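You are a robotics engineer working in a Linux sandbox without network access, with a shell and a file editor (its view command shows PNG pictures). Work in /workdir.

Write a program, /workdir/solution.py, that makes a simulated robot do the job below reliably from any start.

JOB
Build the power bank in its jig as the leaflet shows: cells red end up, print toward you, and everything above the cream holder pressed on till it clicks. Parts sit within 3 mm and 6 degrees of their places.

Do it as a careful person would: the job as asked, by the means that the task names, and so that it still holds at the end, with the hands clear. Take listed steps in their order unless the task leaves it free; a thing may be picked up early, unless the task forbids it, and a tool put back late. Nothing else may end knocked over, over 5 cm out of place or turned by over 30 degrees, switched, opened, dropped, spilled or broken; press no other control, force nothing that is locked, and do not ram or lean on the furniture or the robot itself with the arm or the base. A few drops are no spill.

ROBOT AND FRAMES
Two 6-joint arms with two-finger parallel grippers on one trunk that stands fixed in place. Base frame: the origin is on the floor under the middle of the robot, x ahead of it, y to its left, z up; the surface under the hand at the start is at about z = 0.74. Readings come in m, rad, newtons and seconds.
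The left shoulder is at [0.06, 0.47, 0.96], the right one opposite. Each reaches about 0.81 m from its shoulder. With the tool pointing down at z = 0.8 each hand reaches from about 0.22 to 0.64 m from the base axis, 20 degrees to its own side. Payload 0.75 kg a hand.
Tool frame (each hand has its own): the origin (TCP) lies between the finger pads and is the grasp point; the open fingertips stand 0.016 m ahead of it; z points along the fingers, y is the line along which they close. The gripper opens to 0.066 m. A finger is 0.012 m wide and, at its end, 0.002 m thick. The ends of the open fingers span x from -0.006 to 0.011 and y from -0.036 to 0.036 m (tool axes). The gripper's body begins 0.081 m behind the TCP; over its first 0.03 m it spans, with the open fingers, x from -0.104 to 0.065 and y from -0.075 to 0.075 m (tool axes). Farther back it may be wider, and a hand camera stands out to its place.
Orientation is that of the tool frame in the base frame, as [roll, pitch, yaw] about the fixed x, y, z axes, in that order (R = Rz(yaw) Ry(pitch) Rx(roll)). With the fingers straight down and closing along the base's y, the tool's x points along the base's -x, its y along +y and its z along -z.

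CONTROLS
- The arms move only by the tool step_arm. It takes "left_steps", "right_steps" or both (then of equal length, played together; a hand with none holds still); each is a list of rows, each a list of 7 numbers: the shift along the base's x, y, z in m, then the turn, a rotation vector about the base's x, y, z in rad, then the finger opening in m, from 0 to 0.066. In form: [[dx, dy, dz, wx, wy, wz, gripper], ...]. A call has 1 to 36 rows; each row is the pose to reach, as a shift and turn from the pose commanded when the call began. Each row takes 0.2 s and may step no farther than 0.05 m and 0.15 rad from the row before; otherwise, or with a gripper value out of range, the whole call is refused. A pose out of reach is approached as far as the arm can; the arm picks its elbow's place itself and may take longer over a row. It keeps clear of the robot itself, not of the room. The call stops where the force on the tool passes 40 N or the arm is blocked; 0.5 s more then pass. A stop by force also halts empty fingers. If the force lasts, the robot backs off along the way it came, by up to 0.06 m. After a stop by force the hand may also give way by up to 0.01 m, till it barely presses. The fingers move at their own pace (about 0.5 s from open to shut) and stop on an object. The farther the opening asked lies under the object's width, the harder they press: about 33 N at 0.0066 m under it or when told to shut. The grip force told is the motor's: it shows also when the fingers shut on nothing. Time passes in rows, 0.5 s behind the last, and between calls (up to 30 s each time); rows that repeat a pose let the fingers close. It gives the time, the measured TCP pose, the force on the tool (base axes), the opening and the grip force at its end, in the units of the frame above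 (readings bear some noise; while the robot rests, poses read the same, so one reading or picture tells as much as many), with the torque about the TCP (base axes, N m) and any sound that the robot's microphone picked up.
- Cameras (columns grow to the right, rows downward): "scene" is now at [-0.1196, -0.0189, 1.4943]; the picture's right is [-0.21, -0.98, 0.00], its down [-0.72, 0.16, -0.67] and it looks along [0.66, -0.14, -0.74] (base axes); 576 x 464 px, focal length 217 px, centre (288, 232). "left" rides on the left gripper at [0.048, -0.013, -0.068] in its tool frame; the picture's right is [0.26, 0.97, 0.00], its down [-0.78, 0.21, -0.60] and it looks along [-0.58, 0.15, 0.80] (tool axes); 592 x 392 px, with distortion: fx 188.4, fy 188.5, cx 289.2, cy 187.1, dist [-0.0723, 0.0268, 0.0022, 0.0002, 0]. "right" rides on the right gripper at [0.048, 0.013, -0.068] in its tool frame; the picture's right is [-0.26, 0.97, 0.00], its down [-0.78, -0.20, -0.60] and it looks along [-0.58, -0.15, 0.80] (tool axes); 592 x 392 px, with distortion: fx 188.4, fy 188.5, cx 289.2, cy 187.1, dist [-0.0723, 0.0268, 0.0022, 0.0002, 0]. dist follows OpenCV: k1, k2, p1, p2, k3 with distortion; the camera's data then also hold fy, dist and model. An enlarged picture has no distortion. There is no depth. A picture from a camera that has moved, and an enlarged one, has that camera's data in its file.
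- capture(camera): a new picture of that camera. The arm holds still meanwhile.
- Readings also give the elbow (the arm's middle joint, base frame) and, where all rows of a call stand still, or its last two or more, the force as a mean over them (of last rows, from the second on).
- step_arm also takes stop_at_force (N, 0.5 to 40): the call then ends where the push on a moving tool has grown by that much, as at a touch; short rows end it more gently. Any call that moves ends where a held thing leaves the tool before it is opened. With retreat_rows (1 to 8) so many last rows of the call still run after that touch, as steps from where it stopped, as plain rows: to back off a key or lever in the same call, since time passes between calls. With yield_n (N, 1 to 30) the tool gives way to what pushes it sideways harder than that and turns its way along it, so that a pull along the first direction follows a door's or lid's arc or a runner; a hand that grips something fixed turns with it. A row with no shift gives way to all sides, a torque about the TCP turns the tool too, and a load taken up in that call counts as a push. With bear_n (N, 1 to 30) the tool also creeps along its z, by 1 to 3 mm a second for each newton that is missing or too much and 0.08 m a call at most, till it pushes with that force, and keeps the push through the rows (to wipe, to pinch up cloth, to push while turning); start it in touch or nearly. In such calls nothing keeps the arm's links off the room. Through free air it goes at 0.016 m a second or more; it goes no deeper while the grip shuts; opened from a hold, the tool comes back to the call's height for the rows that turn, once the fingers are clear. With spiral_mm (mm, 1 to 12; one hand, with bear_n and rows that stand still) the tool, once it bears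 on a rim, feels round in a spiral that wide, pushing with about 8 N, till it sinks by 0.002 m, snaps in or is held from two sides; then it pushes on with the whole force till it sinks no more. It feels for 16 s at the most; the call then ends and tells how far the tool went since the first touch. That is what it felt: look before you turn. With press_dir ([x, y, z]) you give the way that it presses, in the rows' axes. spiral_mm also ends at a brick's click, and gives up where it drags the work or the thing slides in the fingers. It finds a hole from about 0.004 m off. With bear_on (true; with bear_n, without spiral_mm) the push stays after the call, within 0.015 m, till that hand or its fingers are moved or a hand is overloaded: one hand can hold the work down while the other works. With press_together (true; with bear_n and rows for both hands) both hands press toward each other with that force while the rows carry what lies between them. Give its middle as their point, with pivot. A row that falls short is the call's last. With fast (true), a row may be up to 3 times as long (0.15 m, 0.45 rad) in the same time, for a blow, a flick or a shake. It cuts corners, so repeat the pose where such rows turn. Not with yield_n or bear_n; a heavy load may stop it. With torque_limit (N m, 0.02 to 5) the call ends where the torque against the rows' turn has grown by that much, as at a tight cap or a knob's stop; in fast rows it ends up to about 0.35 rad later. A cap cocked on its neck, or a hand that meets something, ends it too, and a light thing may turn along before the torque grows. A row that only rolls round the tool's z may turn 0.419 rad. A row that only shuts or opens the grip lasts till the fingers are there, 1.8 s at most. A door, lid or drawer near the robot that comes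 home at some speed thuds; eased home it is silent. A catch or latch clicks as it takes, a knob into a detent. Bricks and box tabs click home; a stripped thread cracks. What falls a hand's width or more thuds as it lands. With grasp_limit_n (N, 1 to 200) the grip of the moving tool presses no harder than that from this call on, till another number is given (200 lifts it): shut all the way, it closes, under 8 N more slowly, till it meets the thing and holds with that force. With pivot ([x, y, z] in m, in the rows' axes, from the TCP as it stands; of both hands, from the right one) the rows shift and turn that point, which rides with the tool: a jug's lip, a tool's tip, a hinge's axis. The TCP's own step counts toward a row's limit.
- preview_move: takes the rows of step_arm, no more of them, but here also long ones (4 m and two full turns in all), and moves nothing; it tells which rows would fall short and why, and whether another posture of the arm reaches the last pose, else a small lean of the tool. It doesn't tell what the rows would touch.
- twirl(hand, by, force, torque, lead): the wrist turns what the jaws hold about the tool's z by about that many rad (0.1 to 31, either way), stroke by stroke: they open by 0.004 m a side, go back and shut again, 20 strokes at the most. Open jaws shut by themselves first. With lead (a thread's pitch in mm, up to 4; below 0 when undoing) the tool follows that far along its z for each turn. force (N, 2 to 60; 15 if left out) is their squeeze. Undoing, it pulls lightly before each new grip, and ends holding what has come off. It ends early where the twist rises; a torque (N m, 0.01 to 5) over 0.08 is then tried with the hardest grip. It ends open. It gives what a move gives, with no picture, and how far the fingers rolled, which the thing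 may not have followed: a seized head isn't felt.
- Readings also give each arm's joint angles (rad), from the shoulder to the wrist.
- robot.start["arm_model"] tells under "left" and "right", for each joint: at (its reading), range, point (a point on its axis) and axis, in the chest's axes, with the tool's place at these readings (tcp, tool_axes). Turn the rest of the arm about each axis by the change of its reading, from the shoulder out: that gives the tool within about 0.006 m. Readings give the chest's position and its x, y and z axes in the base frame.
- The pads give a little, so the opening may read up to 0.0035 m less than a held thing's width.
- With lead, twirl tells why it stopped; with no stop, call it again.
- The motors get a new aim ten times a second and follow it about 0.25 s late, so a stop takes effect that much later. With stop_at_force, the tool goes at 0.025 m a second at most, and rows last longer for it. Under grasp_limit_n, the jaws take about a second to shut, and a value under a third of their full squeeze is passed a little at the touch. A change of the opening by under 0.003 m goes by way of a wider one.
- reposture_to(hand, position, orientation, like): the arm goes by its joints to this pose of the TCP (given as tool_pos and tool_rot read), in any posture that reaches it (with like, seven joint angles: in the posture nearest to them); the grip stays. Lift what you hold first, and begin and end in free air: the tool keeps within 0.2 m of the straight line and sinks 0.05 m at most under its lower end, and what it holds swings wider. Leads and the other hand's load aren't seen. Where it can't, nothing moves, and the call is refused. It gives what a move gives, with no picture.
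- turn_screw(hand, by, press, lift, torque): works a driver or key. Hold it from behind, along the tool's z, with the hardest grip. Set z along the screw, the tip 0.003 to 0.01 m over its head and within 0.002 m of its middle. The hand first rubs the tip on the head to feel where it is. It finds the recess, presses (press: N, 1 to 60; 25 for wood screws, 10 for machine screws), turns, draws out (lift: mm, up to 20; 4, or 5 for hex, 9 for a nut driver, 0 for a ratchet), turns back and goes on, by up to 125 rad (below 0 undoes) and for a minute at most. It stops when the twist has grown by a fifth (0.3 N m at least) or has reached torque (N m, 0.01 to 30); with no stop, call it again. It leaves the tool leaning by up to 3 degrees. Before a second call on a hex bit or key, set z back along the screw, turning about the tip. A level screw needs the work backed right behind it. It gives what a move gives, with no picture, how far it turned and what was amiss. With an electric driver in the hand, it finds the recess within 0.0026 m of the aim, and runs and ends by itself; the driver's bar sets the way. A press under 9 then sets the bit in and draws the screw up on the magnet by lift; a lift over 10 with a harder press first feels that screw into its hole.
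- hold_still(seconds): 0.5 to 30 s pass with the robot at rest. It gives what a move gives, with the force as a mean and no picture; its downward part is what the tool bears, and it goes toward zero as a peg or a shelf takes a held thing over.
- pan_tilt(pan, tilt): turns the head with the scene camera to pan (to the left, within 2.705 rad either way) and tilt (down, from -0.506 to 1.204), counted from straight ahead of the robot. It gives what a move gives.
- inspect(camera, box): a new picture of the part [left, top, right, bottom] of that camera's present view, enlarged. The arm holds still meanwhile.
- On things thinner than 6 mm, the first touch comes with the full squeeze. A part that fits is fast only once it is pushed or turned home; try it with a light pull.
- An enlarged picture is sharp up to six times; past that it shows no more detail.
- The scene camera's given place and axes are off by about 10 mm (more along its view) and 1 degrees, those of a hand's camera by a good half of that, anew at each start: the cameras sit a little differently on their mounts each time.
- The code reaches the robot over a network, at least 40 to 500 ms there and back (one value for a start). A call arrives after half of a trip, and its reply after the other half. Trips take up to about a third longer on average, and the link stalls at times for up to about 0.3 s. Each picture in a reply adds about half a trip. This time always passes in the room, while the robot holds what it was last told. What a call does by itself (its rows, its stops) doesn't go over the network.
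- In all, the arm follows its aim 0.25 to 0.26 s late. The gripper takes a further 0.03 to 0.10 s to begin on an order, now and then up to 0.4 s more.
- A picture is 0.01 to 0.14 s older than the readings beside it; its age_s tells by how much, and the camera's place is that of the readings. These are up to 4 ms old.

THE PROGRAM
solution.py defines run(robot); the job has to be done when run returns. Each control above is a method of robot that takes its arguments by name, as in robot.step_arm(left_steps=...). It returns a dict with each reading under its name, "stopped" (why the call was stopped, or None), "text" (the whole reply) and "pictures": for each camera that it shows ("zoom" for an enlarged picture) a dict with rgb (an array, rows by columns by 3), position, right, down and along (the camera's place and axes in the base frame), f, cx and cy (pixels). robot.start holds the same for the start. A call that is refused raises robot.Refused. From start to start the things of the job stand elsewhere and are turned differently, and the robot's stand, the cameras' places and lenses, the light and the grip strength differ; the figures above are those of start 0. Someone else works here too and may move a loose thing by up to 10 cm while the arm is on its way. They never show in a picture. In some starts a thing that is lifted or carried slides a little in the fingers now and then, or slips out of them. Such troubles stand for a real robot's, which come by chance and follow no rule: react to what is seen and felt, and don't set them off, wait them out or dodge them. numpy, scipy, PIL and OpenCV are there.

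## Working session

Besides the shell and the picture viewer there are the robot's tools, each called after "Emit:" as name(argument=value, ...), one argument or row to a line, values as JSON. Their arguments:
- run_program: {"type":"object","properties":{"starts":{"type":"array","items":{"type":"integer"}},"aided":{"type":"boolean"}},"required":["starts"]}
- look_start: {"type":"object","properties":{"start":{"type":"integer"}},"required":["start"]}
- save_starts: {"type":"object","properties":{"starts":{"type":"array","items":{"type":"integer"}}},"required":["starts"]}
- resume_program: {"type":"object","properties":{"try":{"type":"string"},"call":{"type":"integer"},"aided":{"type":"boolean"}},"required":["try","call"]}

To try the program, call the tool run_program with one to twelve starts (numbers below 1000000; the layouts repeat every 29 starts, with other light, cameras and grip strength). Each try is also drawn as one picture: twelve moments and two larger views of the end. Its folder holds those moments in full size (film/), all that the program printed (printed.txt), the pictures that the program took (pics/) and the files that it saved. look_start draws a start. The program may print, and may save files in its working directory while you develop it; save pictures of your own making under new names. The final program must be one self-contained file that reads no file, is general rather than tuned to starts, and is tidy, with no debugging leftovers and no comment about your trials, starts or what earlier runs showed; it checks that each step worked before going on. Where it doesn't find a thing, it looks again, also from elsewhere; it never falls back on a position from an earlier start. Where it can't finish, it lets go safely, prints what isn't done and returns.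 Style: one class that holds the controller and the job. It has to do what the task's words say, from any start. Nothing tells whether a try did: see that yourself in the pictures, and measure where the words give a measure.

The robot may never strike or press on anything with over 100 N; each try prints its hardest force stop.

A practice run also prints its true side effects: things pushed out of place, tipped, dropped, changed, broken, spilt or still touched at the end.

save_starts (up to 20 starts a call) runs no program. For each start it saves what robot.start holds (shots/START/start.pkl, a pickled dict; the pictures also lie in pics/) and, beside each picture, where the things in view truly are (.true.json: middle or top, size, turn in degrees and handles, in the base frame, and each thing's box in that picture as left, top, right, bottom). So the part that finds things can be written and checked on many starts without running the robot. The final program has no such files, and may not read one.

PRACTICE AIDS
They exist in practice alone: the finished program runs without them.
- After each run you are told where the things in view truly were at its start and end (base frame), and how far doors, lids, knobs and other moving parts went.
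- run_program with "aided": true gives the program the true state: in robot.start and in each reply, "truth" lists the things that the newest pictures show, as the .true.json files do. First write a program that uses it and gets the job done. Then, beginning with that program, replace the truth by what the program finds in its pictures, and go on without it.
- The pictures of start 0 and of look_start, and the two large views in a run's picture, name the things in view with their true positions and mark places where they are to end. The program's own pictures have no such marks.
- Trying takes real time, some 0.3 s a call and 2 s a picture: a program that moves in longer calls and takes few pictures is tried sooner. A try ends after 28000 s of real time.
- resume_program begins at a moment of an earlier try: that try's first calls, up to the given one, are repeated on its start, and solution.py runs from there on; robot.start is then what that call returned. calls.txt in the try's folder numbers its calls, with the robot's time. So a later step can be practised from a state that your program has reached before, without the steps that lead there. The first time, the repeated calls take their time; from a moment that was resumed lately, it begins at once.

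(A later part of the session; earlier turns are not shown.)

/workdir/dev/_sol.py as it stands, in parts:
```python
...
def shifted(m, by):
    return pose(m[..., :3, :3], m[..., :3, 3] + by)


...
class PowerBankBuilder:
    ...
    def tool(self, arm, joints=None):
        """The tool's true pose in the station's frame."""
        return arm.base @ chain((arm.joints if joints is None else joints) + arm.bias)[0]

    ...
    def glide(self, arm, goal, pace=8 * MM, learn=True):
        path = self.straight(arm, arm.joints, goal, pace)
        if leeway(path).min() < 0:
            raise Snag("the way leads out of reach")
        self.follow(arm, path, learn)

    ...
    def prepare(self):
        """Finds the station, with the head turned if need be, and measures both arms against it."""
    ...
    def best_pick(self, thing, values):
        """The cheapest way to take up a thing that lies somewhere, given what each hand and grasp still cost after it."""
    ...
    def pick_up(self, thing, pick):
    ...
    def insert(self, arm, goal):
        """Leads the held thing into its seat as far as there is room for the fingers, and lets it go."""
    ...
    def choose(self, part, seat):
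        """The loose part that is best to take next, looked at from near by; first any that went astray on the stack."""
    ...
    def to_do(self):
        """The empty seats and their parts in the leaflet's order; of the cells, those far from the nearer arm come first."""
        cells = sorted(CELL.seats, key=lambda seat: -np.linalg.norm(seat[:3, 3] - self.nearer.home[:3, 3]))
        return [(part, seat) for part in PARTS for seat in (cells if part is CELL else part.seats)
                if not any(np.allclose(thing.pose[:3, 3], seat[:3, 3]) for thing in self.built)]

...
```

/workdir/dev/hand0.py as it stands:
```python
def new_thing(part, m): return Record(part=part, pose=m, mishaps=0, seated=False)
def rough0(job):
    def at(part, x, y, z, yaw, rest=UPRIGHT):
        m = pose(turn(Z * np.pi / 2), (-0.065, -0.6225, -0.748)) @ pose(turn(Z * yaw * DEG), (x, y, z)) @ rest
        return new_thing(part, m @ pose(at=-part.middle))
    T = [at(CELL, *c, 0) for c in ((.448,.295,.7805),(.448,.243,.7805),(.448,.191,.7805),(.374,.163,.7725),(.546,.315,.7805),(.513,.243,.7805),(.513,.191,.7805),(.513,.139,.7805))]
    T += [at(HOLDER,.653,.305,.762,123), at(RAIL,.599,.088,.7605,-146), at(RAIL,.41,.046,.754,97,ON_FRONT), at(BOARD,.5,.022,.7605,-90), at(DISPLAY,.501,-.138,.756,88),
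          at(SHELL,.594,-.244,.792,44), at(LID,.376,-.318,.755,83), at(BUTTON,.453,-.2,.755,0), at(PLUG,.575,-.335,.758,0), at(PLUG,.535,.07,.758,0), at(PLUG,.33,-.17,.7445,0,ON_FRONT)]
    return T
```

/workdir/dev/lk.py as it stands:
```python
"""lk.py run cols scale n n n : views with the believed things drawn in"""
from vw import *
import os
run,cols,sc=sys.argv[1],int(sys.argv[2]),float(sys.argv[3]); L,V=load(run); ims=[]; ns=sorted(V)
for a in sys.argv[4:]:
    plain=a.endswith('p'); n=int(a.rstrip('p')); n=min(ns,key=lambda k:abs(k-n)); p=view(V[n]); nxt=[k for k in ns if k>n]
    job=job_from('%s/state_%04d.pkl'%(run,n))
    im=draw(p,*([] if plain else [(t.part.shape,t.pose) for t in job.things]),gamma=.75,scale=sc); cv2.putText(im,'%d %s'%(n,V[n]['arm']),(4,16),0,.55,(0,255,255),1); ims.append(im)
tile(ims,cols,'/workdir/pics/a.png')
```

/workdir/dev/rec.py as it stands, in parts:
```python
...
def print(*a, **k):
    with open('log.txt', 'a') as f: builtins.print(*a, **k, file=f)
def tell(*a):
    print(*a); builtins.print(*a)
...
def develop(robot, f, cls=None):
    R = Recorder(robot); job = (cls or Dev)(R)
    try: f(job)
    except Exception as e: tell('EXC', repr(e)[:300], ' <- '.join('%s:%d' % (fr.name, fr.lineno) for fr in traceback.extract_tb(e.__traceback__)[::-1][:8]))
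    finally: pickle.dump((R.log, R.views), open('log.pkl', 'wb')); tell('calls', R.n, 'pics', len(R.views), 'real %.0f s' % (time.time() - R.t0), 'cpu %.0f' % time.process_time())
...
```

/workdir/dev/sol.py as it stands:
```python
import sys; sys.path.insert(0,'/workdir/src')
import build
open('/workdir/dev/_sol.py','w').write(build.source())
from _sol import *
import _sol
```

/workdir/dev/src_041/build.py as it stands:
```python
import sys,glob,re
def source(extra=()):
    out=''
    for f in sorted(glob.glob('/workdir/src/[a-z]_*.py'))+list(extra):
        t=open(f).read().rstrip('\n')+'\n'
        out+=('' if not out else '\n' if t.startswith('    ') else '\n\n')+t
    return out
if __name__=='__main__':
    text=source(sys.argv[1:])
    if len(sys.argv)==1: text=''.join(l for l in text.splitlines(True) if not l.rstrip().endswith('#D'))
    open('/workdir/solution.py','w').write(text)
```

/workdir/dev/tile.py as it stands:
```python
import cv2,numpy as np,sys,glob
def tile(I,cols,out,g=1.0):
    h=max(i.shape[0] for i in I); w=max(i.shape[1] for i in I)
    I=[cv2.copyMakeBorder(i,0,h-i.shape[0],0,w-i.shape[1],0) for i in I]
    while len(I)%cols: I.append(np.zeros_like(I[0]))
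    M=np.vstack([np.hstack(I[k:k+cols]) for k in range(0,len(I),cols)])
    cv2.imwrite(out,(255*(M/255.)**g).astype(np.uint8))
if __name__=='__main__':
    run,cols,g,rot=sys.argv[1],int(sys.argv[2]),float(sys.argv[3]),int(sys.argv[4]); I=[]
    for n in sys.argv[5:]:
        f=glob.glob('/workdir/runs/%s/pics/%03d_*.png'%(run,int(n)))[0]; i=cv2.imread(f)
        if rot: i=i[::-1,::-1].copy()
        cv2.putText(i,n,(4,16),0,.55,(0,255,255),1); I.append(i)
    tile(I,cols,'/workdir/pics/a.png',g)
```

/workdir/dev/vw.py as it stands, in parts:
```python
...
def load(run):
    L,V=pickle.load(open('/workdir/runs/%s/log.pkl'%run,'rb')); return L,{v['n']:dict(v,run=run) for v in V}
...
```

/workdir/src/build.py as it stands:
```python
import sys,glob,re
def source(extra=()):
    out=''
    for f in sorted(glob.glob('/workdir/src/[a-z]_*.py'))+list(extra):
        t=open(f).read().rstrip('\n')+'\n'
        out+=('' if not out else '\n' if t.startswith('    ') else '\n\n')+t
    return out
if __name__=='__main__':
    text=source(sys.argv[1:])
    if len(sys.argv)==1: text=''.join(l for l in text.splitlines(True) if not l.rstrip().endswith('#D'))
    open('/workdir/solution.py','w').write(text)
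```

```bash
cd /workdir/dev; cat > /tmp/q.py <<'E'
import sys; sys.path.insert(0,'/workdir/dev')
from vw import *
L,V=load('041_start86')
print(L[1392].keys())
for e in L:
    if 1388<=e['n']<=1396 or 1126<=e['n']<=1132:
        print(e['n'],{k:(np.round(v,4).tolist() if not isinstance(v,(str,dict)) and v is not None else v) for k,v in e.items() if k in('right_tool_pos','right_tool_rot','right_force','right_gripper_width','stopped')}, [s for s in e.get('text','').split('\n') if 'ound' in s or 'heard' in s])
last=None
for e in L:
    if e['n']>1100:
        s=[]
        for t in e.get('truth',[]):
            if any(w in t['name'] for w in ('board','display','cap','lid','plug')):
                s.append('%s %.0f'%(t['name'].split()[-1][:3],(t['centre'][2]-.748)*1e3))
        s=' '.join(s)
        if s!=last: print(e['n'],s)
        last=s
E
./py /tmp/q.py | cut -c1-260 | head -70; grep SOUND ../runs/041_start86/log.txt | tr '\n' ';' | cut -c1-1500
```

```text
dict_keys(['stopped', 'text', 'time_s', 'left_tool_pos', 'left_tool_rot', 'left_force', 'left_torque', 'left_gripper_width', 'left_grip_force', 'left_joint angles', 'left_elbow', 'right_tool_pos', 'right_tool_rot', 'right_force', 'right_torque', 'right_gripper
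1126 {'stopped': None, 'right_tool_pos': [0.6274, -0.1183, 0.8764], 'right_tool_rot': [3.093, 1.014, -2.12], 'right_force': [-2.0, -1.0, -2.1], 'right_gripper_width': 0.0002} []
1127 {'stopped': None, 'right_tool_pos': [0.6258, -0.1175, 0.8755], 'right_tool_rot': [3.086, 1.009, -2.122], 'right_force': [4.8, 1.5, -3.8], 'right_gripper_width': 0.0002} []
1128 {'stopped': None, 'right_tool_pos': [0.6258, -0.1174, 0.8748], 'right_tool_rot': [3.072, 1.011, -2.136], 'right_force': [-0.3, 1.0, 3.5], 'right_gripper_width': 0.0002} []
1129 {'stopped': None, 'right_tool_pos': [0.6243, -0.1192, 0.8676], 'right_tool_rot': [3.056, 0.996, -2.155], 'right_force': [-5.1, -2.4, 5.2], 'right_gripper_width': 0.0002} []
1130 {'stopped': None, 'right_tool_pos': [0.6244, -0.1218, 0.8638], 'right_tool_rot': [3.12, 0.979, -2.086], 'right_force': [-0.3, -0.5, 9.7], 'right_gripper_width': 0.0002} ['heard: snap, pop']
1131 {'stopped': None, 'right_tool_pos': [0.6248, -0.122, 0.8646], 'right_tool_rot': [3.117, 0.979, -2.094], 'right_force': [3.8, 1.5, -0.3], 'right_gripper_width': 0.0002} []
1132 {'stopped': None, 'right_tool_pos': [0.6262, -0.1204, 0.8838], 'right_tool_rot': [-3.124, 1.002, -2.051], 'right_force': [5.2, 1.7, -5.3], 'right_gripper_width': 0.0002} []
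1388 {'stopped': None, 'right_tool_pos': [0.616, -0.0501, 0.8677], 'right_tool_rot': [-3.1, -0.796, -0.033], 'right_force': [6.2, 4.6, 3.6], 'right_gripper_width': 0.0151} []
1389 {'stopped': None, 'right_tool_pos': [0.616, -0.0501, 0.8675], 'right_tool_rot': [-3.102, -0.792, -0.033], 'right_force': [-5.2, -7.9, 3.0], 'right_gripper_width': 0.0151} []
1390 {'stopped': None, 'right_tool_pos': [0.6161, -0.0502, 0.8662], 'right_tool_rot': [-3.105, -0.792, -0.035], 'right_force': [-11.4, -12.6, 4.8], 'right_gripper_width': 0.0151} []
1391 {'stopped': None, 'right_tool_pos': [0.6163, -0.0504, 0.8655], 'right_tool_rot': [-3.093, -0.782, -0.047], 'right_force': [-2.0, -4.4, 4.9], 'right_gripper_width': 0.0151} []
1392 {'stopped': None, 'right_tool_pos': [0.6153, -0.0505, 0.8613], 'right_tool_rot': [-3.084, -0.77, -0.054], 'right_force': [1.1, -1.4, 5.7], 'right_gripper_width': 0.0151} ['heard: snap']
1393 {'stopped': None, 'right_tool_pos': [0.6149, -0.0505, 0.8613], 'right_tool_rot': [-3.082, -0.766, -0.056], 'right_force': [6.1, 7.4, -2.7], 'right_gripper_width': 0.0151} []
1394 {'stopped': None, 'right_tool_pos': [0.6148, -0.0494, 0.8647], 'right_tool_rot': [-3.079, -0.774, -0.056], 'right_force': [-1.7, -1.3, 0.2], 'right_gripper_width': 0.0188} ['heard: pop, pop']
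1395 {'stopped': None, 'right_tool_pos': [0.5942, -0.0495, 0.8835], 'right_tool_rot': [-3.082, -0.768, -0.054], 'right_force': [12.5, 13.8, -1.3], 'right_gripper_width': 0.0188} []
1396 {'stopped': None} []
1101 boa 79 dis 84 lid 97 cap 7
1103 boa 79 dis 84 lid 97 cap 46
1105 boa 79 dis 84 lid 97 cap 181
1106 boa 79 dis 84 lid 97 cap 136
1107 boa 79 dis 84 lid 97 cap 116
1108 boa 79 dis 84 lid 97 cap 115
1109 boa 79 dis 84 lid 97 cap 105
1111 boa 79 dis 84 lid 97 cap 98
1113 boa 79 dis 84 lid 97 cap 94
1130 boa 80 dis 83 lid 97 cap 91
1132 boa 80 dis 85 lid 97 cap 94
1234 boa 80 dis 85 lid 98 cap 94
1235 boa 80 dis 85 lid 97 cap 94
1251 boa 80 dis 84 lid 97 cap 94
1252 boa 80 dis 85 lid 97 cap 94
1254 
1255 boa 80 dis 85 lid 97 cap 94
1296 boa 79 dis 84 lid 97 cap 93
1326 
1327 boa 79 dis 84 lid 97 cap 93
1368 
1369 boa 79 dis 84 lid 97 cap 93
1394 boa 80 dis 85 lid 97 cap 94
1406 boa 79 dis 84 lid 97 cap 93
1409 boa 79 dis 83 lid 97 cap 93
1413 boa 79 dis 84 lid 97 cap 93
1435 boa 79 dis 83 lid 97 cap 93
1441 boa 79 dis 84 lid 97 cap 93
1442 boa 79 dis 83 lid 97 cap 93
1450 boa 79 dis 84 lid 97 cap 93
1451 boa 79 dis 83 lid 97 cap 93
1452 boa 79 dis 84 lid 97 cap 93
1453 boa 79 dis 83 lid 97 cap 93
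1459 boa 79 dis 84 lid 97 cap 93
1460 boa 79 dis 83 lid 97 cap 93
1502 boa 79 dis 84 lid 97 cap 93
1505 boa 79 dis 83 lid 97 cap 93
1516 boa 79 dis 84 lid 97 cap 93
1517 boa 79 dis 83 lid 97 cap 93
1518 boa 79 dis 84 lid 97 cap 93
1526 boa 79 dis 83 lid 97 cap 93
1540 boa 79 dis 84 lid 97 cap 93
1541 boa 79 dis 83 lid 97 cap 93
1547 boa 79 dis 84 lid 97 cap 93
1557 boa 80 dis 83 lid 97 cap 92
1558 boa 80 dis 82 lid 97 cap 91
1559 boa 80 dis 83 lid 97 cap 91
1560 boa 80 dis 85 lid 97 cap 94
1580 boa 80 dis 84 lid 97 cap 94
1581 boa 80 dis 85 lid 97 cap 94
1614 boa 79 dis 83 lid 97 cap 93
1618 boa 79 dis 84 lid 97 cap 93
1619 boa 79 dis 83 lid 97 cap 93
  SOUND 618 heard snap;  SOUND 790 heard snap;  SOUND 831 heard snap;  SOUND 973 heard snap;  SOUND 1030 heard snap;  SOUND 1085 heard snap;  SOUND 1130 heard snap, pop;  SOUND 1296 heard snap;  SOUND 1301 heard snap;  SOUND 1347 heard snap;  SOUND 1392 heard snap;  SOUND 1394 heard pop, pop;  SOUND 1406 heard snap;  SOUND 1548 heard pop;  SOUND 1653 heard snap;  SOUND 1655 heard pop;  SOUND 1711 heard snap;  SOUND 1718 heard pop;  SOUND 1812 heard snap;  SOUND 1818 heard pop;
```

```bash
cd /workdir; ls runs/041_start86/film; cd dev; cat > /tmp/q.py <<'E'
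import sys; sys.path.insert(0,'/workdir/dev')
from vw import *
L,V=load('041_start86')
print([n for n in sorted(V) if n>1360][:30])
for e in L:
    if e['n'] in (1396,1401,1899,1898,1411,1412,1413) or e['n']>1890:
        print(e['n'],[(t['name'],np.round(t['centre'],4).tolist(),t.get('yaw'),t.get('tilt')) for t in e.get('truth',[]) if any(w in t['name'] for w in ('plug','display','board'))])
for e in L:
    if any('plug' in t['name'] for t in e.get('truth',[])) and e['n']>1290: print(e['n'],end=' ')
E
./py /tmp/q.py | cut -c1-400; ./py lk.py 041_start86 3 1.0 1377p 1378p 1396p 1401p
```

```text
00_0s.png
01_51s.png
02_114s.png
03_248s.png
04_383s.png
05_586s.png
06_828s.png
07_1021s.png
08_1263s.png
09_1734s.png
10_2135s.png
11_2562s.png
[1362, 1364, 1368, 1377, 1378, 1396, 1401, 1418, 1440, 1465, 1482, 1498, 1514, 1530, 1553, 1565, 1587, 1605, 1624, 1648, 1668, 1686, 1708, 1723, 1737, 1761, 1772, 1788, 1808, 1823]
1396 [('green charge board', [0.622, -0.066, 0.828], -90.0, 0), ('white charge display', [0.622, -0.09, 0.833], -89.0, 0)]
1401 [('green charge board', [0.622, -0.066, 0.828], -90.0, 0), ('white charge display', [0.622, -0.09, 0.833], -89.0, 0)]
1411 [('green charge board', [0.622, -0.066, 0.827], -90.0, 0), ('white charge display', [0.622, -0.09, 0.831], -89.0, 0)]
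1412 [('green charge board', [0.622, -0.066, 0.827], -90.0, 0), ('white charge display', [0.622, -0.09, 0.831], -89.0, 0)]
1413 [('green charge board', [0.622, -0.066, 0.827], -90.0, 0), ('white charge display', [0.622, -0.09, 0.832], -89.0, 0)]
1891 [('green charge board', [0.621, -0.067, 0.827], -90.0, 0), ('white charge display', [0.621, -0.091, 0.831], -88.0, 0)]
1892 [('green charge board', [0.621, -0.067, 0.827], -90.0, 0), ('white charge display', [0.621, -0.091, 0.831], -88.0, 0)]
1893 [('green charge board', [0.621, -0.067, 0.827], -90.0, 0), ('white charge display', [0.621, -0.091, 0.831], -88.0, 0)]
1894 [('green charge board', [0.621, -0.067, 0.827], -90.0, 0), ('white charge display', [0.621, -0.091, 0.831], -88.0, 0)]
1895 [('green charge board', [0.621, -0.067, 0.827], -90.0, 0), ('white charge display', [0.621, -0.091, 0.831], -88.0, 0)]
1896 [('green charge board', [0.621, -0.067, 0.827], -90.0, 0), ('white charge display', [0.621, -0.091, 0.831], -88.0, 0)]
1897 [('green charge board', [0.621, -0.067, 0.827], -90.0, 0), ('white charge display', [0.621, -0.091, 0.831], -88.0, 0)]
1898 [('green charge board', [0.621, -0.067, 0.827], -90.0, 0), ('white charge display', [0.621, -0.091, 0.831], -88.0, 0)]
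1899 [('green charge board', [0.621, -0.067, 0.827], -90.0, 0), ('white charge display', [0.621, -0.091, 0.831], -88.0, 0)]
```

View /workdir/pics/a.png

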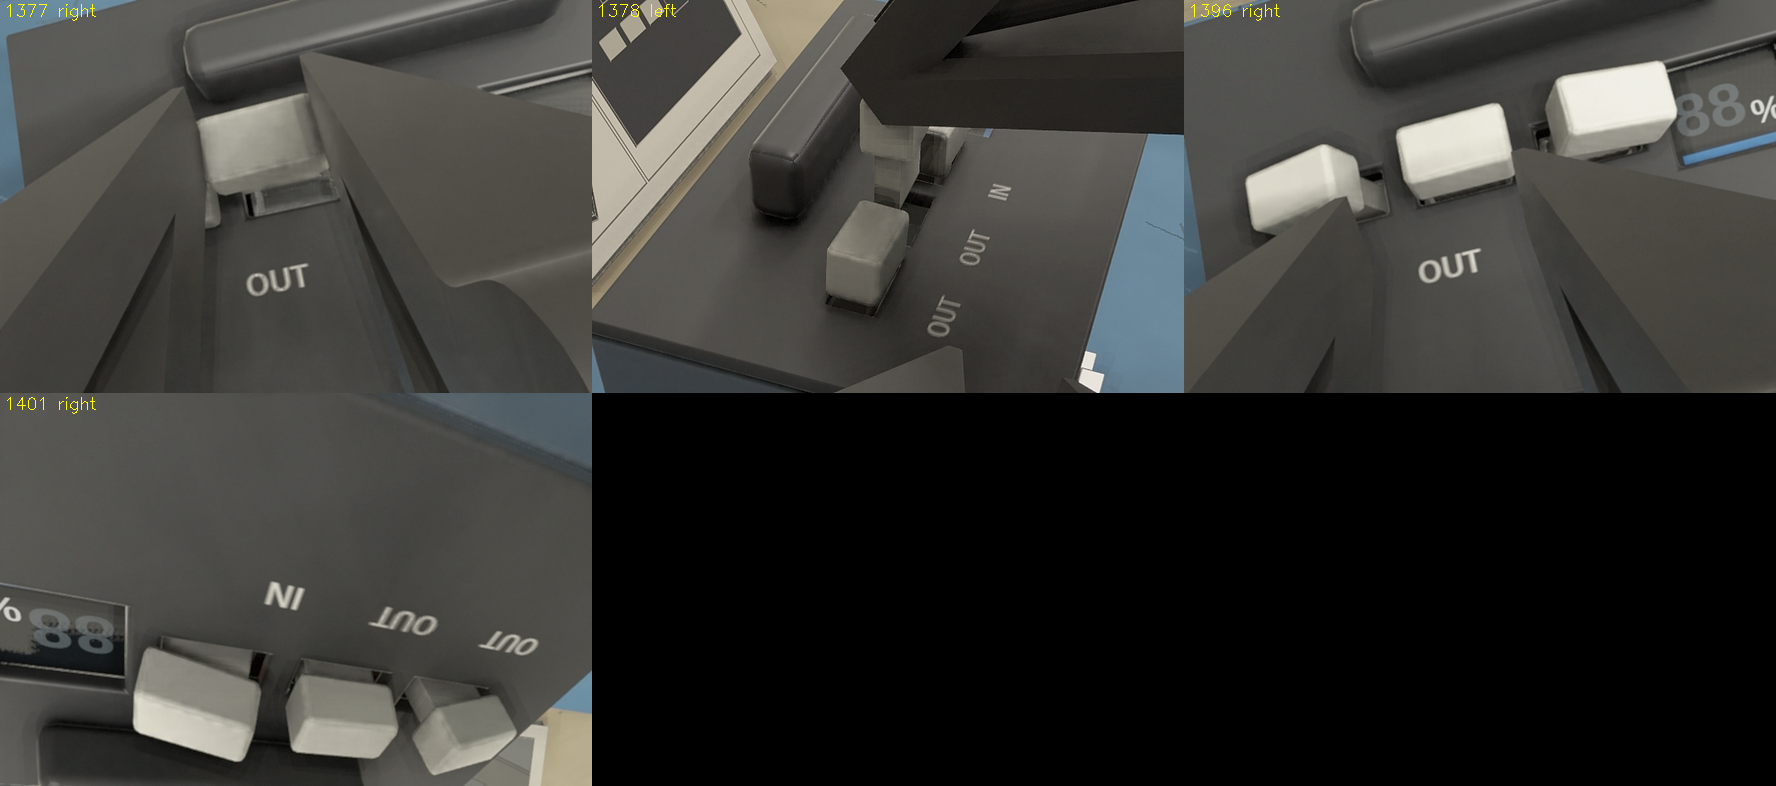

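```bash
cd /workdir; cat dev/x11.py; cat dev/go.sh; sed -n 1,60p src/d_arm.py | grep -n "finger\|PAD\|TIP" ; awk '/def call/,/def play/' src/f_job.py | head -70
```

```text
START = int(os.getcwd().split('start')[-1]) if 'start' in os.getcwd() else -1
class Full(Dev):
    report = []
    def find_station(self):
        return super().find_station() and (START != 58 or self.robot.n > 5)
    def try_step(self):
        part, seat = self.to_do()[0]; n = self.robot.n
        if n > LIMIT: raise Snag('call limit')
        print('==', part.name, (seat[:3, 3] * 1e3).round(), 'call', n, 'real %.0f' % (time.time() - self.robot.t0), 'owed', self.owed, 'try', self.mishaps)
        ok = super().try_step()
        self.report.append('%s%s:%d' % (part.name[:2], '' if ok else '!', self.robot.n - n))
        return ok
def exp(job):
    try: job.build()
    finally: tell(' '.join(job.report), 'owed', job.owed, 'left', len(job.to_do()))
    job.look(None, box_corners((0, 0, .05), (.08, .05, .06)))
def run(robot): develop(robot, exp, Full)
#!/bin/bash
# go.sh exp.py 'python lines'
cd /workdir/src; echo "$2" > /tmp/params.py; python3 build.py ../dev/rec.py ../dev/hand0.py ../dev/$1 /tmp/params.py; cd ..; python3 -c "import solution"; date
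16:PAD = np.array([2.2, 0, 16]) * MM
17:TIP_EDGES = np.array([(-2.8, 0, 16), (7.1, 0, 16), (2.2, -2, 16), (2.2, 2, 16)]) * MM
18:# Sections of a finger (y counts outward from the gap) and of the hand behind it: z, x and y spans.
    def call(self, control, mover=None, aim=None, **arguments):
        """Runs one of the robot's controls, keeping track of the moving arm's aim and of what the hands hold."""
        reply = self.note(getattr(self.robot, control)(**arguments))
        stop = reply.get("stopped") or ""
        halted, short = "commanded pose is now" in stop, any("out of reach" in key for key in reply)
        if mover:
            mover.aim = mover.joints if halted else mover.joints + self.lead(mover, mover.joints, mover.ways) if short else aim
        if short:
            mover.declined = np.vstack([mover.declined, aim])
        for arm in self.arms:
            if arm.held and (arm.opening < 0.6 * arm.grip_width - MM or arm.name + " hand): the held thing left" in stop):
                thing, arm.held = arm.held, None
                if not self.on_stack(thing):
                    self.forget(thing)
                raise Snag("the %s slipped out of the fingers" % thing.part.name)
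        if short or halted and "the held thing left" not in stop:
            raise Snag("the %s arm %s" % (mover.name, "was stopped" if halted else "fell short"))
        return reply

    def other(self, arm):
        return self.arms[arm is self.arms[0]]

    def tool(self, arm, joints=None):
        """The tool's true pose in the station's frame."""
        return arm.base @ chain((arm.joints if joints is None else joints) + arm.bias)[0]

    def postures(self, arm, tools):
        return joint_solutions(inverse(arm.base) @ tools) - arm.bias

    @staticmethod
    def freedom(arm, joints):
        """The leeway of postures; there is none near one that the arm fell short of."""
        return np.where((np.abs(joints[..., None, :] - arm.declined).max(-1) < 0.25).any(-1), 0, leeway(joints))

    def posture_near(self, arm, tools, joints):
        """Of the two postures for each tool pose, the one nearer to these joints."""
        both = self.postures(arm, tools)
        first = np.abs(both[..., 0, :] - joints).sum(-1) < np.abs(both[..., 1, :] - joints).sum(-1)
        return np.where(first[..., None], both[..., 0, :], both[..., 1, :])

    # ------------------------------------------------------------ moving

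    def lead(self, arm, joints, ways):
        """How far the joints' aims must lead them so that they move these ways (-1 to 1)."""
        torques = weight_torques(joints)
        trim = np.where(ways > 0, arm.trim[1], arm.trim[0])
        return ways * (DRAG + LOADED_DRAG * np.abs(torques)) - SAG * torques + np.abs(ways) * trim

    def play(self, arm, aims, width=None):
```

```bash
cd /workdir; for r in runs/041_start* runs/038_start*; do echo -n "$r: "; awk '/^== plug \[-17/{f=1} f' $r/log.txt 2>/dev/null | grep "lowest\|SOUND\|move \|Snag" | head -7 | tr -s ' ' | tr '\n' ';' | cut -c1-260; echo; done
```

```text
runs/041_start112: 
runs/041_start119:  SOUND 1247 heard snap; move right pass 29.2; move left pass 25.0; move right seat 24.1; lowest 0.001 [-1.3 -1.3 -1.1 -0.9 -0.6 -0.6 -0.6 -0.6 -0.6]; SOUND 1335 heard snap; SOUND 1337 heard pop;

runs/041_start167: Snag: there is no way to take the plug.;Snag: there is no way to take the plug.;Snag: there is no way to take the plug.;Snag: there is no way to take the plug.;Snag: there is no way to take the plug.;Snag: there is no way to take the plug.;Snag: there is no wa

runs/041_start30:  move right pass 29.5; move left pass 25.0; move right seat 20.3; lowest 0.00075 [-1. -0.7 -0.5 -0.3 -0.3 -0.3 -0.3 -0.3 -0.3]; SOUND 1286 heard snap; SOUND 1288 heard pop; SOUND 1306 heard snap;

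runs/041_start31:  move right seat 26.9; lowest 0.001 [-1.9 -1.7 -1.4 -1.2 -0.9 -0.8 -0.8 -0.8 -0.8]; SOUND 1086 heard snap; SOUND 1088 heard pop; SOUND 1103 heard snap;

runs/041_start33: 
runs/041_start56: Snag: the plug was hard to take and has been shoved aside.; move right rest 30.9; move left pass 30.1; move right pass 25.4; move left seat 21.1; lowest 0.00175 [-1.4 -1.4 -1.4 -1.4 -1.2 -1. -0.7 -0.6 -0.6]; SOUND 1309 heard snap;

runs/041_start58: Snag: the fingers missed the plug.;Snag: the plug was hard to take and has been shoved aside.; move left pass 34.2; move right rest 29.2; move left pass 26.0; move right seat 27.0; lowest 0.0005 [-1.4 -1.1 -0.9 -0.9 -0.9 -0.9 -0.9 -0.9 -0.9];

runs/041_start79:  move right seat 24.6; lowest 0.001 [-1.6 -1.4 -1.1 -0.9 -0.6 -0.6 -0.6 -0.6 -0.6]; SOUND 1142 heard pop; SOUND 1151 heard snap; SOUND 1153 heard snap;

runs/041_start82: 
runs/041_start86:  move right seat 18.3; lowest 0.002 [-1.6 -1.6 -1.6 -1.6 -1.4 -1.2 -1. -0.7 -0.5]; SOUND 1392 heard snap; SOUND 1394 heard pop, pop; SOUND 1406 heard snap; SOUND 1548 heard pop; SOUND 1653 heard snap;

runs/041_start96:  move right pass 33.9; move left rest 29.3; move right pass 25.1; move left seat 24.2; lowest 0.0 [-0.4 -0.4 -0.4 -0.4 -0.4 -0.4 -0.4 -0.4 -0.4]; SOUND 1437 heard snap; SOUND 1439 heard pop;

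runs/038_start29: 
runs/038_start32: 
runs/038_start34: 
runs/038_start36: 
runs/038_start38: 
runs/038_start40: 
runs/038_start41: 
runs/038_start42: 
runs/038_start43: 
runs/038_start44: 
runs/038_start45: 
runs/038_start46: 
```

```bash
cd /workdir/dev; cat > x12.py <<'E'
def exp(job):
    job.prepare()
    part, seat = job.to_do()[0]
    thing = job.choose(part, seat)
    chart = job.chart(thing, seat)
    pick = job.best_pick(thing, chart.values)
    job.pick_up(thing, pick)
    arm = pick.arm; r = job.robot
    job.glide(arm, shifted(job.tool(arm), -0.03 * Z))
    key = arm.name + "_steps"
    def state(label, reply, t0):
        cells = [t['centre'] for t in reply.get('truth', []) if 'cell' in t['name']]
        p = np.array(reply[arm.name + '_tool_pos'])
        c = min(cells, key=lambda c: np.linalg.norm(np.array(c) - p)) if cells else None
        tell(label, 'dt %.2f' % (reply['time_s'] - t0), 'w %.4f' % reply[arm.name + '_gripper_width'], 'F', reply[arm.name + '_grip_force'], 'cell', c, reply['stopped'])
    last = [r.hold_still(seconds=0.5)]
    def go(label, width, rows=1, **more):
        reply = r.step_arm(**{key: [[0, 0, 0, 0, 0, 0, width]] * rows}, **more)
        state(label, reply, last[0]['time_s']); last[0] = reply
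        return reply
    w0 = go('shut', 0)[arm.name + '_gripper_width']
    go('shut again', 0)
    go('limit 3', 0, grasp_limit_n=3)
    go('same', 0)
    go('limit 1', 0, grasp_limit_n=1)
    go('same', 0)
    go('limit 200', 0, grasp_limit_n=200)
    go('w0-4', w0 - 0.004)
    go('shut', 0)
    go('w0-1', w0 - 0.001)
    go('shut', 0)
    go('w0+0.2', w0 + 0.0002)
    go('shut', 0)
    go('w0+1.8', w0 + 0.0018)
    go('shut', 0)
    go('w0+3.3', w0 + 0.0033)
    go('w0+4.3', w0 + 0.0043)
    go('w0+8', w0 + 0.008)
    go('w0+7', w0 + 0.007)
    go('w0+7', w0 + 0.007)
def run(robot): develop(robot, exp, Dev)
E
./go.sh x12.py "LIMIT=2200"; sed -n 14,40p ../src/d_arm.py
```

```text
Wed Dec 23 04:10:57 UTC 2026
WIDEST = 0.066
MOUNT = pose(Rotation.from_matrix([[-0.2557, -0.776, -0.5766], [0.9668, -0.2052, -0.1526], [0, -0.5964, 0.8027]]).as_matrix(), (0.0475, 0.0127, -0.068))
PAD = np.array([2.2, 0, 16]) * MM
TIP_EDGES = np.array([(-2.8, 0, 16), (7.1, 0, 16), (2.2, -2, 16), (2.2, 2, 16)]) * MM
# Sections of a finger (y counts outward from the gap) and of the hand behind it: z, x and y spans.
FINGER = (((16, (-2.8, 7.1), (0, 2)), (-40, (-22.6, 17.8), (5.7, 26.6))),
          ((-40, (-24, 24), (5.7, 29)), (-81, (-32, 33), (5.7, 40))))
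PALM = (((-81, (-22, 33), (-75, 75)), (-110, (-22, 33), (-75, 75))),
        ((-85, (-104, -22), (-25, 25)), (-135, (-104, -22), (-25, 25))),
        ((-62, (40, 65), (-26, 26)), (-90, (33, 65), (-26, 26))),
        ((-110, (-38, 38), (-40, 40)), (-230, (-35, 35), (-35, 35))))


def chain(joints):
    """The tool's pose, and each joint's axis and a point on it, in the shoulder's frame."""
    rot, at = np.broadcast_to(np.eye(3), joints.shape[:-1] + (3, 3)), np.zeros(joints.shape[:-1] + (3,))
    axes, points = [], []
    for angle, axis, link in zip(np.moveaxis(joints, -1, 0), AXES, LINKS):
        axes.append(rot @ axis)
        points.append(at)
        rot = rot @ turn(np.multiply.outer(angle, axis))
        at = at + rot @ link
    return pose(rot, at), np.stack(axes, -2), np.stack(points, -2)


def jacobian(joints, point=(0, 0, 0)):
    """How a point of the tool shifts and turns with each joint."""
```

Emit:
run_program(
  starts=[0],
  aided=true,
)

```text
start 0: the program ran to its end; ended at 186 s after 115 calls; force stops 0; side effects: none; picture: runs/043_start0/film.png
truly, at the start (base frame, m): teal battery cell middle [0.448, 0.295, 0.78], turned 90.0 degrees; teal battery cell middle [0.448, 0.243, 0.78], turned 130.0 degrees; teal battery cell middle [0.448, 0.191, 0.78], turned 170.0 degrees; teal battery cell middle [0.374, 0.163, 0.772], turned 9.0 degrees; teal battery cell middle [0.546, 0.315, 0.78], turned -15.0 degrees; teal battery cell middle [0.513, 0.243, 0.78], turned -70.0 degrees; teal battery cell middle [0.513, 0.191, 0.78], turned -30.0 degrees; teal battery cell middle [0.513, 0.139, 0.78], turned 10.0 degrees; cream cell holder middle [0.653, 0.305, 0.762], turned 123.0 degrees; red contact rail middle [0.599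, 0.088, 0.76], turned -146.0 degrees; red contact rail middle [0.41, 0.046, 0.754], turned 97.0 degrees; green charge board middle [0.5, 0.022, 0.76], turned -90.0 degrees; white charge display middle [0.501, -0.138, 0.756], turned 88.0 degrees; grey case shell middle [0.594, -0.244, 0.792], turned 44.0 degrees; black case lid middle [0.376, -0.318, 0.755], turned 83.0 degrees; orange button cap middle [0.453, -0.2, 0.755], turned -141.0 degrees
truly, at the end (base frame, m): teal battery cell middle [0.448, 0.295, 0.78], turned 90.0 degrees; teal battery cell middle [0.448, 0.243, 0.78], turned 130.0 degrees; teal battery cell middle [0.448, 0.191, 0.78], turned 170.0 degrees; teal battery cell middle [0.372, 0.164, 0.772], turned 11.0 degrees; teal battery cell middle [0.546, 0.315, 0.78], turned -15.0 degrees; teal battery cell middle [0.513, 0.243, 0.78], turned -70.0 degrees; teal battery cell middle [0.513, 0.191, 0.78], turned -30.0 degrees; teal battery cell middle [0.513, 0.139, 0.78], turned 10.0 degrees; cream cell holder middle [0.653, 0.305, 0.762], turned 123.0 degrees; red contact rail middle [0.599, 0.088, 0.76], turned -146.0 degrees; red contact rail middle [0.41, 0.046, 0.754], turned 97.0 degrees; green charge board middle [0.5, 0.022, 0.76], turned -90.0 degrees; white charge display middle [0.501, -0.138, 0.756], turned 88.0 degrees; grey case shell middle [0.594, -0.244, 0.792], turned 44.0 degrees; black case lid middle [0.376, -0.318, 0.755], turned 83.0 degrees; orange button cap middle [0.453, -0.2, 0.755], turned -141.0 degrees
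shut dt 0.80 w 0.0168 F 32.8 cell [0.373, 0.162, 0.78] None
shut again dt 0.70 w 0.0168 F 33.0 cell [0.373, 0.162, 0.78] None
limit 3 dt 0.80 w 0.0178 F 5.7 cell [0.373, 0.163, 0.78] None
same dt 0.80 w 0.0177 F 4.3 cell [0.373, 0.162, 0.78] None
limit 1 dt 1.20 w 0.0178 F 3.2 cell [0.374, 0.164, 0.781] None
same dt 0.80 w 0.0178 F 3.4 cell [0.374, 0.164, 0.781] None
limit 200 dt 1.30 w 0.0167 F 32.9 cell [0.374, 0.164, 0.781] None
w0-4 dt 1.20 w 0.0170 F 20.3 cell [0.373, 0.164, 0.78] None
shut dt 1.30 w 0.0168 F 33.1 cell [0.373, 0.163, 0.78] None
w0-1 dt 0.80 w 0.0174 F 8.8 cell [0.372, 0.163, 0.779] None
shut dt 1.00 w 0.0169 F 32.9 cell [0.372, 0.163, 0.779] None
w0+0.2 dt 1.30 w 0.0177 F 4.3 cell [0.372, 0.163, 0.773] None
shut dt 0.90 w 0.0170 F 31.1 cell [0.372, 0.163, 0.773] None
w0+1.8 dt 1.30 w 0.0184 F 0.0 cell [0.372, 0.164, 0.773] None
shut dt 1.00 w 0.0167 F 32.9 cell [0.372, 0.164, 0.773] None
w0+3.3 dt 1.30 w 0.0196 F 0.1 cell [0.372, 0.164, 0.773] None
w0+4.3 dt 1.20 w 0.0212 F 0.0 cell [0.372, 0.164, 0.773] None
w0+8 dt 1.30 w 0.0249 F 0.1 cell [0.372, 0.164, 0.772] None
w0+7 dt 1.30 w 0.0234 F 0.1 cell [0.372, 0.164, 0.772] None
w0+7 dt 0.80 w 0.0234 F 0.0 cell [0.372, 0.164, 0.772] None
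calls 115 pics 37 real 156 s cpu 54
```

```bash
cd /workdir/dev; python3 - <<'E'
s=open('x12.py').read()
a=s.index("    w0 = go('shut', 0)"); b=s.index("def run(robot)")
s=s[:a]+'''    W = arm.name + '_gripper_width'
    def quiet(width, dz=0.0, **more):
        t0 = last[0]['time_s']
        last[0] = r.step_arm(**{key: [[0, 0, dz, 0, 0, 0, width]]}, **more)
        return last[0][W] * 1e3, last[0]['time_s'] - t0, last[0][arm.name + '_grip_force']
    w0 = go('shut', 0)[W]
    for k in range(3):
        go('limit 1', 0, grasp_limit_n=1)
        w1 = last[0][W]
        go('w1-0.5', w1 - 0.0005, grasp_limit_n=200)
        go('shut', 0)
    go('limit 1', 0, grasp_limit_n=1)
    go('w1-0.1', last[0][W] - 0.0001, grasp_limit_n=200)
    go('shut', 0)
    job.glide(arm, shifted(job.tool(arm), -0.008 * Z))
    for name, first, second in (('A', 0, w0 + 0.0018), ('B', w0 + 0.0045, w0 + 0.006), ('C', 0, w0 + 0.006)):
        out = []
        for k in range(40):
            quiet(first)
            out.append(quiet(second, 0.0006 * (-1) ** k))
        out = np.array(out)
        tell(name, 'asked %.1f' % (second * 1e3), np.sort(out[:, 0]).round(1).tolist(), np.sort(out[:, 1]).round(1).tolist())
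'''+s[b:]
open('x12.py','w').write(s)
E
./go.sh x12.py "LIMIT=2200"
```

```text
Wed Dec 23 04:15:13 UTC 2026
```

Emit:
run_program(
  starts=[0],
  aided=true,
)

```text
start 0: the program ran to its end; ended at 457 s after 358 calls; force stops 0; side effects: none; picture: runs/044_start0/film.png
truly, at the start (base frame, m): teal battery cell middle [0.448, 0.295, 0.78], turned 90.0 degrees; teal battery cell middle [0.448, 0.243, 0.78], turned 130.0 degrees; teal battery cell middle [0.448, 0.191, 0.78], turned 170.0 degrees; teal battery cell middle [0.374, 0.163, 0.772], turned 9.0 degrees; teal battery cell middle [0.546, 0.315, 0.78], turned -15.0 degrees; teal battery cell middle [0.513, 0.243, 0.78], turned -70.0 degrees; teal battery cell middle [0.513, 0.191, 0.78], turned -30.0 degrees; teal battery cell middle [0.513, 0.139, 0.78], turned 10.0 degrees; cream cell holder middle [0.653, 0.305, 0.762], turned 123.0 degrees; red contact rail middle [0.599, 0.088, 0.76], turned -146.0 degrees; red contact rail middle [0.41, 0.046, 0.754], turned 97.0 degrees; green charge board middle [0.5, 0.022, 0.76], turned -90.0 degrees; white charge display middle [0.501, -0.138, 0.756], turned 88.0 degrees; grey case shell middle [0.594, -0.244, 0.792], turned 44.0 degrees; black case lid middle [0.376, -0.318, 0.755], turned 83.0 degrees; orange button cap middle [0.453, -0.2, 0.755], turned -141.0 degrees
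truly, at the end (base frame, m): teal battery cell middle [0.448, 0.295, 0.78], turned 90.0 degrees; teal battery cell middle [0.448, 0.243, 0.78], turned 130.0 degrees; teal battery cell middle [0.448, 0.191, 0.78], turned 170.0 degrees; teal battery cell middle [0.237, 0.498, 0.749], turned -63.0 degrees; teal battery cell middle [0.546, 0.315, 0.78], turned -15.0 degrees; teal battery cell middle [0.513, 0.243, 0.78], turned -70.0 degrees; teal battery cell middle [0.513, 0.191, 0.78], turned -30.0 degrees; teal battery cell middle [0.513, 0.139, 0.78], turned 10.0 degrees; cream cell holder middle [0.653, 0.305, 0.762], turned 123.0 degrees; red contact rail middle [0.599, 0.088, 0.76], turned -146.0 degrees; red contact rail middle [0.41, 0.046, 0.754], turned 97.0 degrees; green charge board middle [0.5, 0.022, 0.76], turned -89.0 degrees; white charge display middle [0.501, -0.138, 0.756], turned 88.0 degrees; grey case shell middle [0.661, -0.236, 0.792], turned 41.0 degrees; black case lid middle [0.376, -0.318, 0.755], turned 83.0 degrees; orange button cap middle [0.453, -0.2, 0.755], turned -141.0 degrees
shut dt 0.70 w 0.0169 F 32.8 cell [0.374, 0.162, 0.782] None
limit 1 dt 0.80 w 0.0177 F 3.6 cell [0.375, 0.161, 0.781] None
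w1-0.5 dt 0.80 w 0.0177 F 3.9 cell [0.375, 0.161, 0.781] None
shut dt 0.90 w 0.0168 F 33.1 cell [0.375, 0.163, 0.783] None
limit 1 dt 1.00 w 0.0177 F 3.9 cell [0.375, 0.162, 0.782] None
w1-0.5 dt 0.70 w 0.0177 F 4.0 cell [0.375, 0.162, 0.781] None
shut dt 1.00 w 0.0168 F 32.9 cell [0.375, 0.162, 0.781] None
limit 1 dt 0.80 w 0.0175 F 3.4 cell [0.375, 0.161, 0.781] None
w1-0.5 dt 0.80 w 0.0175 F 3.8 cell [0.375, 0.161, 0.781] None
shut dt 0.90 w 0.0168 F 33.4 cell [0.376, 0.163, 0.783] None
limit 1 dt 1.30 w 0.0176 F 3.0 cell [0.376, 0.162, 0.781] None
w1-0.1 dt 1.70 w 0.0231 F 0.1 cell [0.376, 0.161, 0.773] None
shut dt 1.30 w 0.0168 F 33.5 cell [0.376, 0.161, 0.773] None
A asked 18.7 [18.0, 18.1, 18.3, 18.4, 18.4, 18.4, 18.4, 18.4, 18.5, 18.5, 18.5, 18.5, 18.6, 18.6, 18.6, 18.7, 18.7, 18.7, 18.7, 18.7, 18.8, 18.8, 18.8, 18.8, 18.9, 18.9, 18.9, 18.9, 18.9, 18.9, 18.9, 18.9, 18.9, 19.0, 19.0, 19.0, 19.1, 19.1, 19.2, 19.2] [1.0, 1.0, 1.2, 1.2, 1.2, 1.2, 1.2, 1.2, 1.2, 1.2, 1.2, 1.2, 1.2, 1.2, 1.3, 1.3, 1.3, 1.3, 1.3, 1.3, 1.3, 1.3, 1.3, 1.3, 1.3, 1.3, 1.3, 1.3, 1.3, 1.3, 1.3, 1.3, 1.3, 1.3, 1.3, 1.3, 1.3, 1.3, 1.3, 1.3]
B asked 22.9 [22.4, 22.4, 22.4, 22.4, 22.4, 22.5, 22.5, 22.5, 22.6, 22.6, 22.6, 22.6, 22.6, 22.6, 22.7, 22.7, 22.7, 22.7, 22.8, 22.8, 22.9, 22.9, 22.9, 22.9, 22.9, 22.9, 23.0, 23.0, 23.1, 23.1, 23.1, 23.2, 23.2, 23.2, 23.3, 23.4, 23.4, 25.4, 28.2, 28.5] [0.9, 1.0, 1.1, 1.2, 1.2, 1.2, 1.2, 1.2, 1.2, 1.2, 1.2, 1.2, 1.3, 1.3, 1.3, 1.3, 1.3, 1.3, 1.3, 1.3, 1.3, 1.3, 1.3, 1.3, 1.3, 1.3, 1.3, 1.3, 1.3, 1.3, 1.3, 1.3, 1.3, 1.3, 1.3, 1.3, 1.3, 1.3, 1.4, 1.4]
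C asked 22.9 [22.7, 22.8, 22.8, 22.8, 22.8, 22.8, 22.8, 22.8, 22.9, 22.9, 22.9, 22.9, 22.9, 22.9, 23.0, 23.0, 23.0, 23.0, 23.0, 23.0, 23.0, 23.0, 23.0, 23.0, 23.1, 23.1, 23.1, 23.1, 23.1, 23.1, 23.1, 23.1, 23.1, 23.1, 23.1, 23.2, 23.2, 23.2, 23.2, 23.3] [0.9, 0.9, 0.9, 0.9, 0.9, 0.9, 0.9, 0.9, 0.9, 0.9, 0.9, 0.9, 0.9, 0.9, 1.0, 1.0, 1.0, 1.0, 1.0, 1.0, 1.0, 1.0, 1.0, 1.0, 1.0, 1.0, 1.0, 1.0, 1.0, 1.0, 1.0, 1.0, 1.0, 1.0, 1.1, 1.1, 1.3, 1.3, 1.4, 1.4]
calls 358 pics 41 real 317 s cpu 57
```

```bash
cd /workdir/dev; python3 - <<'E'
s=open('x12.py').read()
a=s.index("    for k in range(3):\n        go('limit 1'"); b=s.index("def run(robot)")
s=s[:a]+'''    job.glide(arm, shifted(job.tool(arm), -0.009 * Z))
    for change in (2.9, 3.1, 3.3, 3.6, 4.0, 4.5):
      for dz in (0.0006, 0):
        out = []
        for k in range(7):
            w = quiet(0)[0]
            got = quiet((w + change) / 1e3, dz * (-1) ** k)
            out.append((got[0] - w - change, got[1]))
        out = np.array(out)
        tell('held', change, dz, out[:, 0].round(1).tolist(), out[:, 1].round(1).tolist())
    for change in (3.2, 3.6, 4.2):
        out = []
        for k in range(3):
            w = quiet(0.05)[0]
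            for j in range(1, 4):
                got = quiet((50 - j * change) / 1e3, 0.0006 * (-1) ** j)
                out.append((got[0] - 50 + j * change, got[1]))
        out = np.array(out)
        tell('free', change, out[:, 0].round(1).tolist(), out[:, 1].round(1).tolist())
'''+s[b:]
open('x12.py','w').write(s)
E
./go.sh x12.py "LIMIT=2200"
```

```text
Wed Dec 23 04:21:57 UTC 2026
```

Emit:
run_program(
  starts=[0],
)

```text
start 0: the program ran to its end; ended at 383 s after 303 calls; force stops 0; side effects: bank cell on the floor; picture: runs/045_start0/film.png
truly, at the start (base frame, m): teal battery cell middle [0.448, 0.295, 0.78], turned 90.0 degrees; teal battery cell middle [0.448, 0.243, 0.78], turned 130.0 degrees; teal battery cell middle [0.448, 0.191, 0.78], turned 170.0 degrees; teal battery cell middle [0.374, 0.163, 0.772], turned 9.0 degrees; teal battery cell middle [0.546, 0.315, 0.78], turned -15.0 degrees; teal battery cell middle [0.513, 0.243, 0.78], turned -70.0 degrees; teal battery cell middle [0.513, 0.191, 0.78], turned -30.0 degrees; teal battery cell middle [0.513, 0.139, 0.78], turned 10.0 degrees; cream cell holder middle [0.653, 0.305, 0.762], turned 123.0 degrees; red contact rail middle [0.599, 0.088, 0.76], turned -146.0 degrees; red contact rail middle [0.41, 0.046, 0.754], turned 97.0 degrees; green charge board middle [0.5, 0.022, 0.76], turned -90.0 degrees; white charge display middle [0.501, -0.138, 0.756], turned 88.0 degrees; grey case shell middle [0.594, -0.244, 0.792], turned 44.0 degrees; black case lid middle [0.376, -0.318, 0.755], turned 83.0 degrees; orange button cap middle [0.453, -0.2, 0.755], turned -141.0 degrees
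truly, at the end (base frame, m): teal battery cell middle [0.448, 0.295, 0.78], turned 90.0 degrees; teal battery cell middle [0.448, 0.243, 0.78], turned 130.0 degrees; teal battery cell middle [0.448, 0.191, 0.78], turned 170.0 degrees; teal battery cell middle [0.047, 0.633, 0.009], turned -74.0 degrees; teal battery cell middle [0.546, 0.315, 0.78], turned -15.0 degrees; teal battery cell middle [0.513, 0.243, 0.78], turned -70.0 degrees; teal battery cell middle [0.513, 0.191, 0.78], turned -30.0 degrees; teal battery cell middle [0.513, 0.139, 0.78], turned 10.0 degrees; cream cell holder middle [0.653, 0.305, 0.762], turned 123.0 degrees; red contact rail middle [0.599, 0.088, 0.76], turned -146.0 degrees; red contact rail middle [0.41, 0.046, 0.754], turned 97.0 degrees; green charge board middle [0.5, 0.022, 0.76], turned -90.0 degrees; white charge display middle [0.501, -0.138, 0.756], turned 88.0 degrees; grey case shell middle [0.594, -0.244, 0.792], turned 44.0 degrees; black case lid middle [0.376, -0.318, 0.755], turned 83.0 degrees; orange button cap middle [0.453, -0.2, 0.755], turned -141.0 degrees
shut dt 0.80 w 0.0167 F 33.1 cell None None
held 2.9 0.0006 [-0.0, 0.2, 0.1, -0.2, 0.0, -0.0, 0.1] [0.9, 1.3, 1.3, 1.2, 1.3, 1.3, 1.2]
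held 2.9 0 [0.2, 0.2, 0.5, 0.1, 0.1, -0.1, 0.0] [1.3, 1.0, 1.2, 1.3, 1.3, 1.2, 1.3]
held 3.1 0.0006 [0.3, -0.5, 0.2, 0.1, -0.0, -0.3, 0.3] [1.2, 1.3, 1.0, 1.2, 1.3, 1.3, 1.3]
held 3.1 0 [-0.3, -0.2, -0.1, -0.1, -0.1, -0.1, -0.2] [1.3, 1.3, 1.3, 1.3, 1.2, 1.3, 1.3]
held 3.3 0.0006 [-0.5, 0.3, -0.4, -0.3, -0.3, -0.2, -0.4] [1.3, 1.3, 1.2, 1.0, 1.3, 1.2, 1.3]
held 3.3 0 [-0.2, -0.2, 0.5, -0.1, 0.0, -0.5, -0.4] [1.1, 1.2, 1.3, 1.3, 1.1, 1.3, 1.0]
held 3.6 0.0006 [-0.1, 0.3, 0.5, 0.1, 0.3, 0.3, 0.3] [1.3, 1.3, 1.0, 1.3, 1.3, 1.3, 1.2]
held 3.6 0 [-0.6, -0.9, 0.2, -0.4, -0.7, -0.4, 0.2] [1.3, 1.3, 1.2, 1.3, 1.3, 1.2, 1.3]
held 4.0 0.0006 [-0.4, 0.2, -0.1, -0.1, 0.2, 0.1, -0.2] [1.2, 1.0, 1.3, 0.9, 1.3, 1.0, 0.9]
held 4.0 0 [0.4, 0.2, -0.3, -0.4, -0.2, -0.4, 0.3] [1.3, 1.0, 1.2, 1.3, 1.0, 0.9, 1.0]
held 4.5 0.0006 [-0.6, -0.4, -0.6, -0.5, -0.8, -0.5, -0.8] [1.3, 1.0, 1.0, 1.0, 0.9, 1.0, 1.0]
held 4.5 0 [-0.4, -0.5, -0.3, -0.6, -0.5, -0.4, -0.8] [1.0, 0.9, 0.9, 1.4, 0.9, 0.9, 1.0]
free 3.2 [0.6, -0.3, -0.2, 0.3, -0.1, -0.4, 0.1, -0.5, -0.4] [0.8, 1.3, 1.2, 1.2, 1.3, 0.8, 0.8, 1.3, 1.2]
free 3.6 [-0.1, 0.4, -0.3, -0.1, 0.5, -0.1, -0.3, 0.2, 0.1] [0.8, 1.2, 1.3, 1.3, 1.2, 0.8, 1.2, 1.3, 0.8]
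free 4.2 [0.4, -0.3, 0.0, 0.6, -0.3, -0.2, 0.5, -0.5, -0.3] [1.1, 0.9, 1.3, 0.9, 0.8, 1.3, 0.8, 0.8, 1.2]
calls 303 pics 37 real 240 s cpu 52
```

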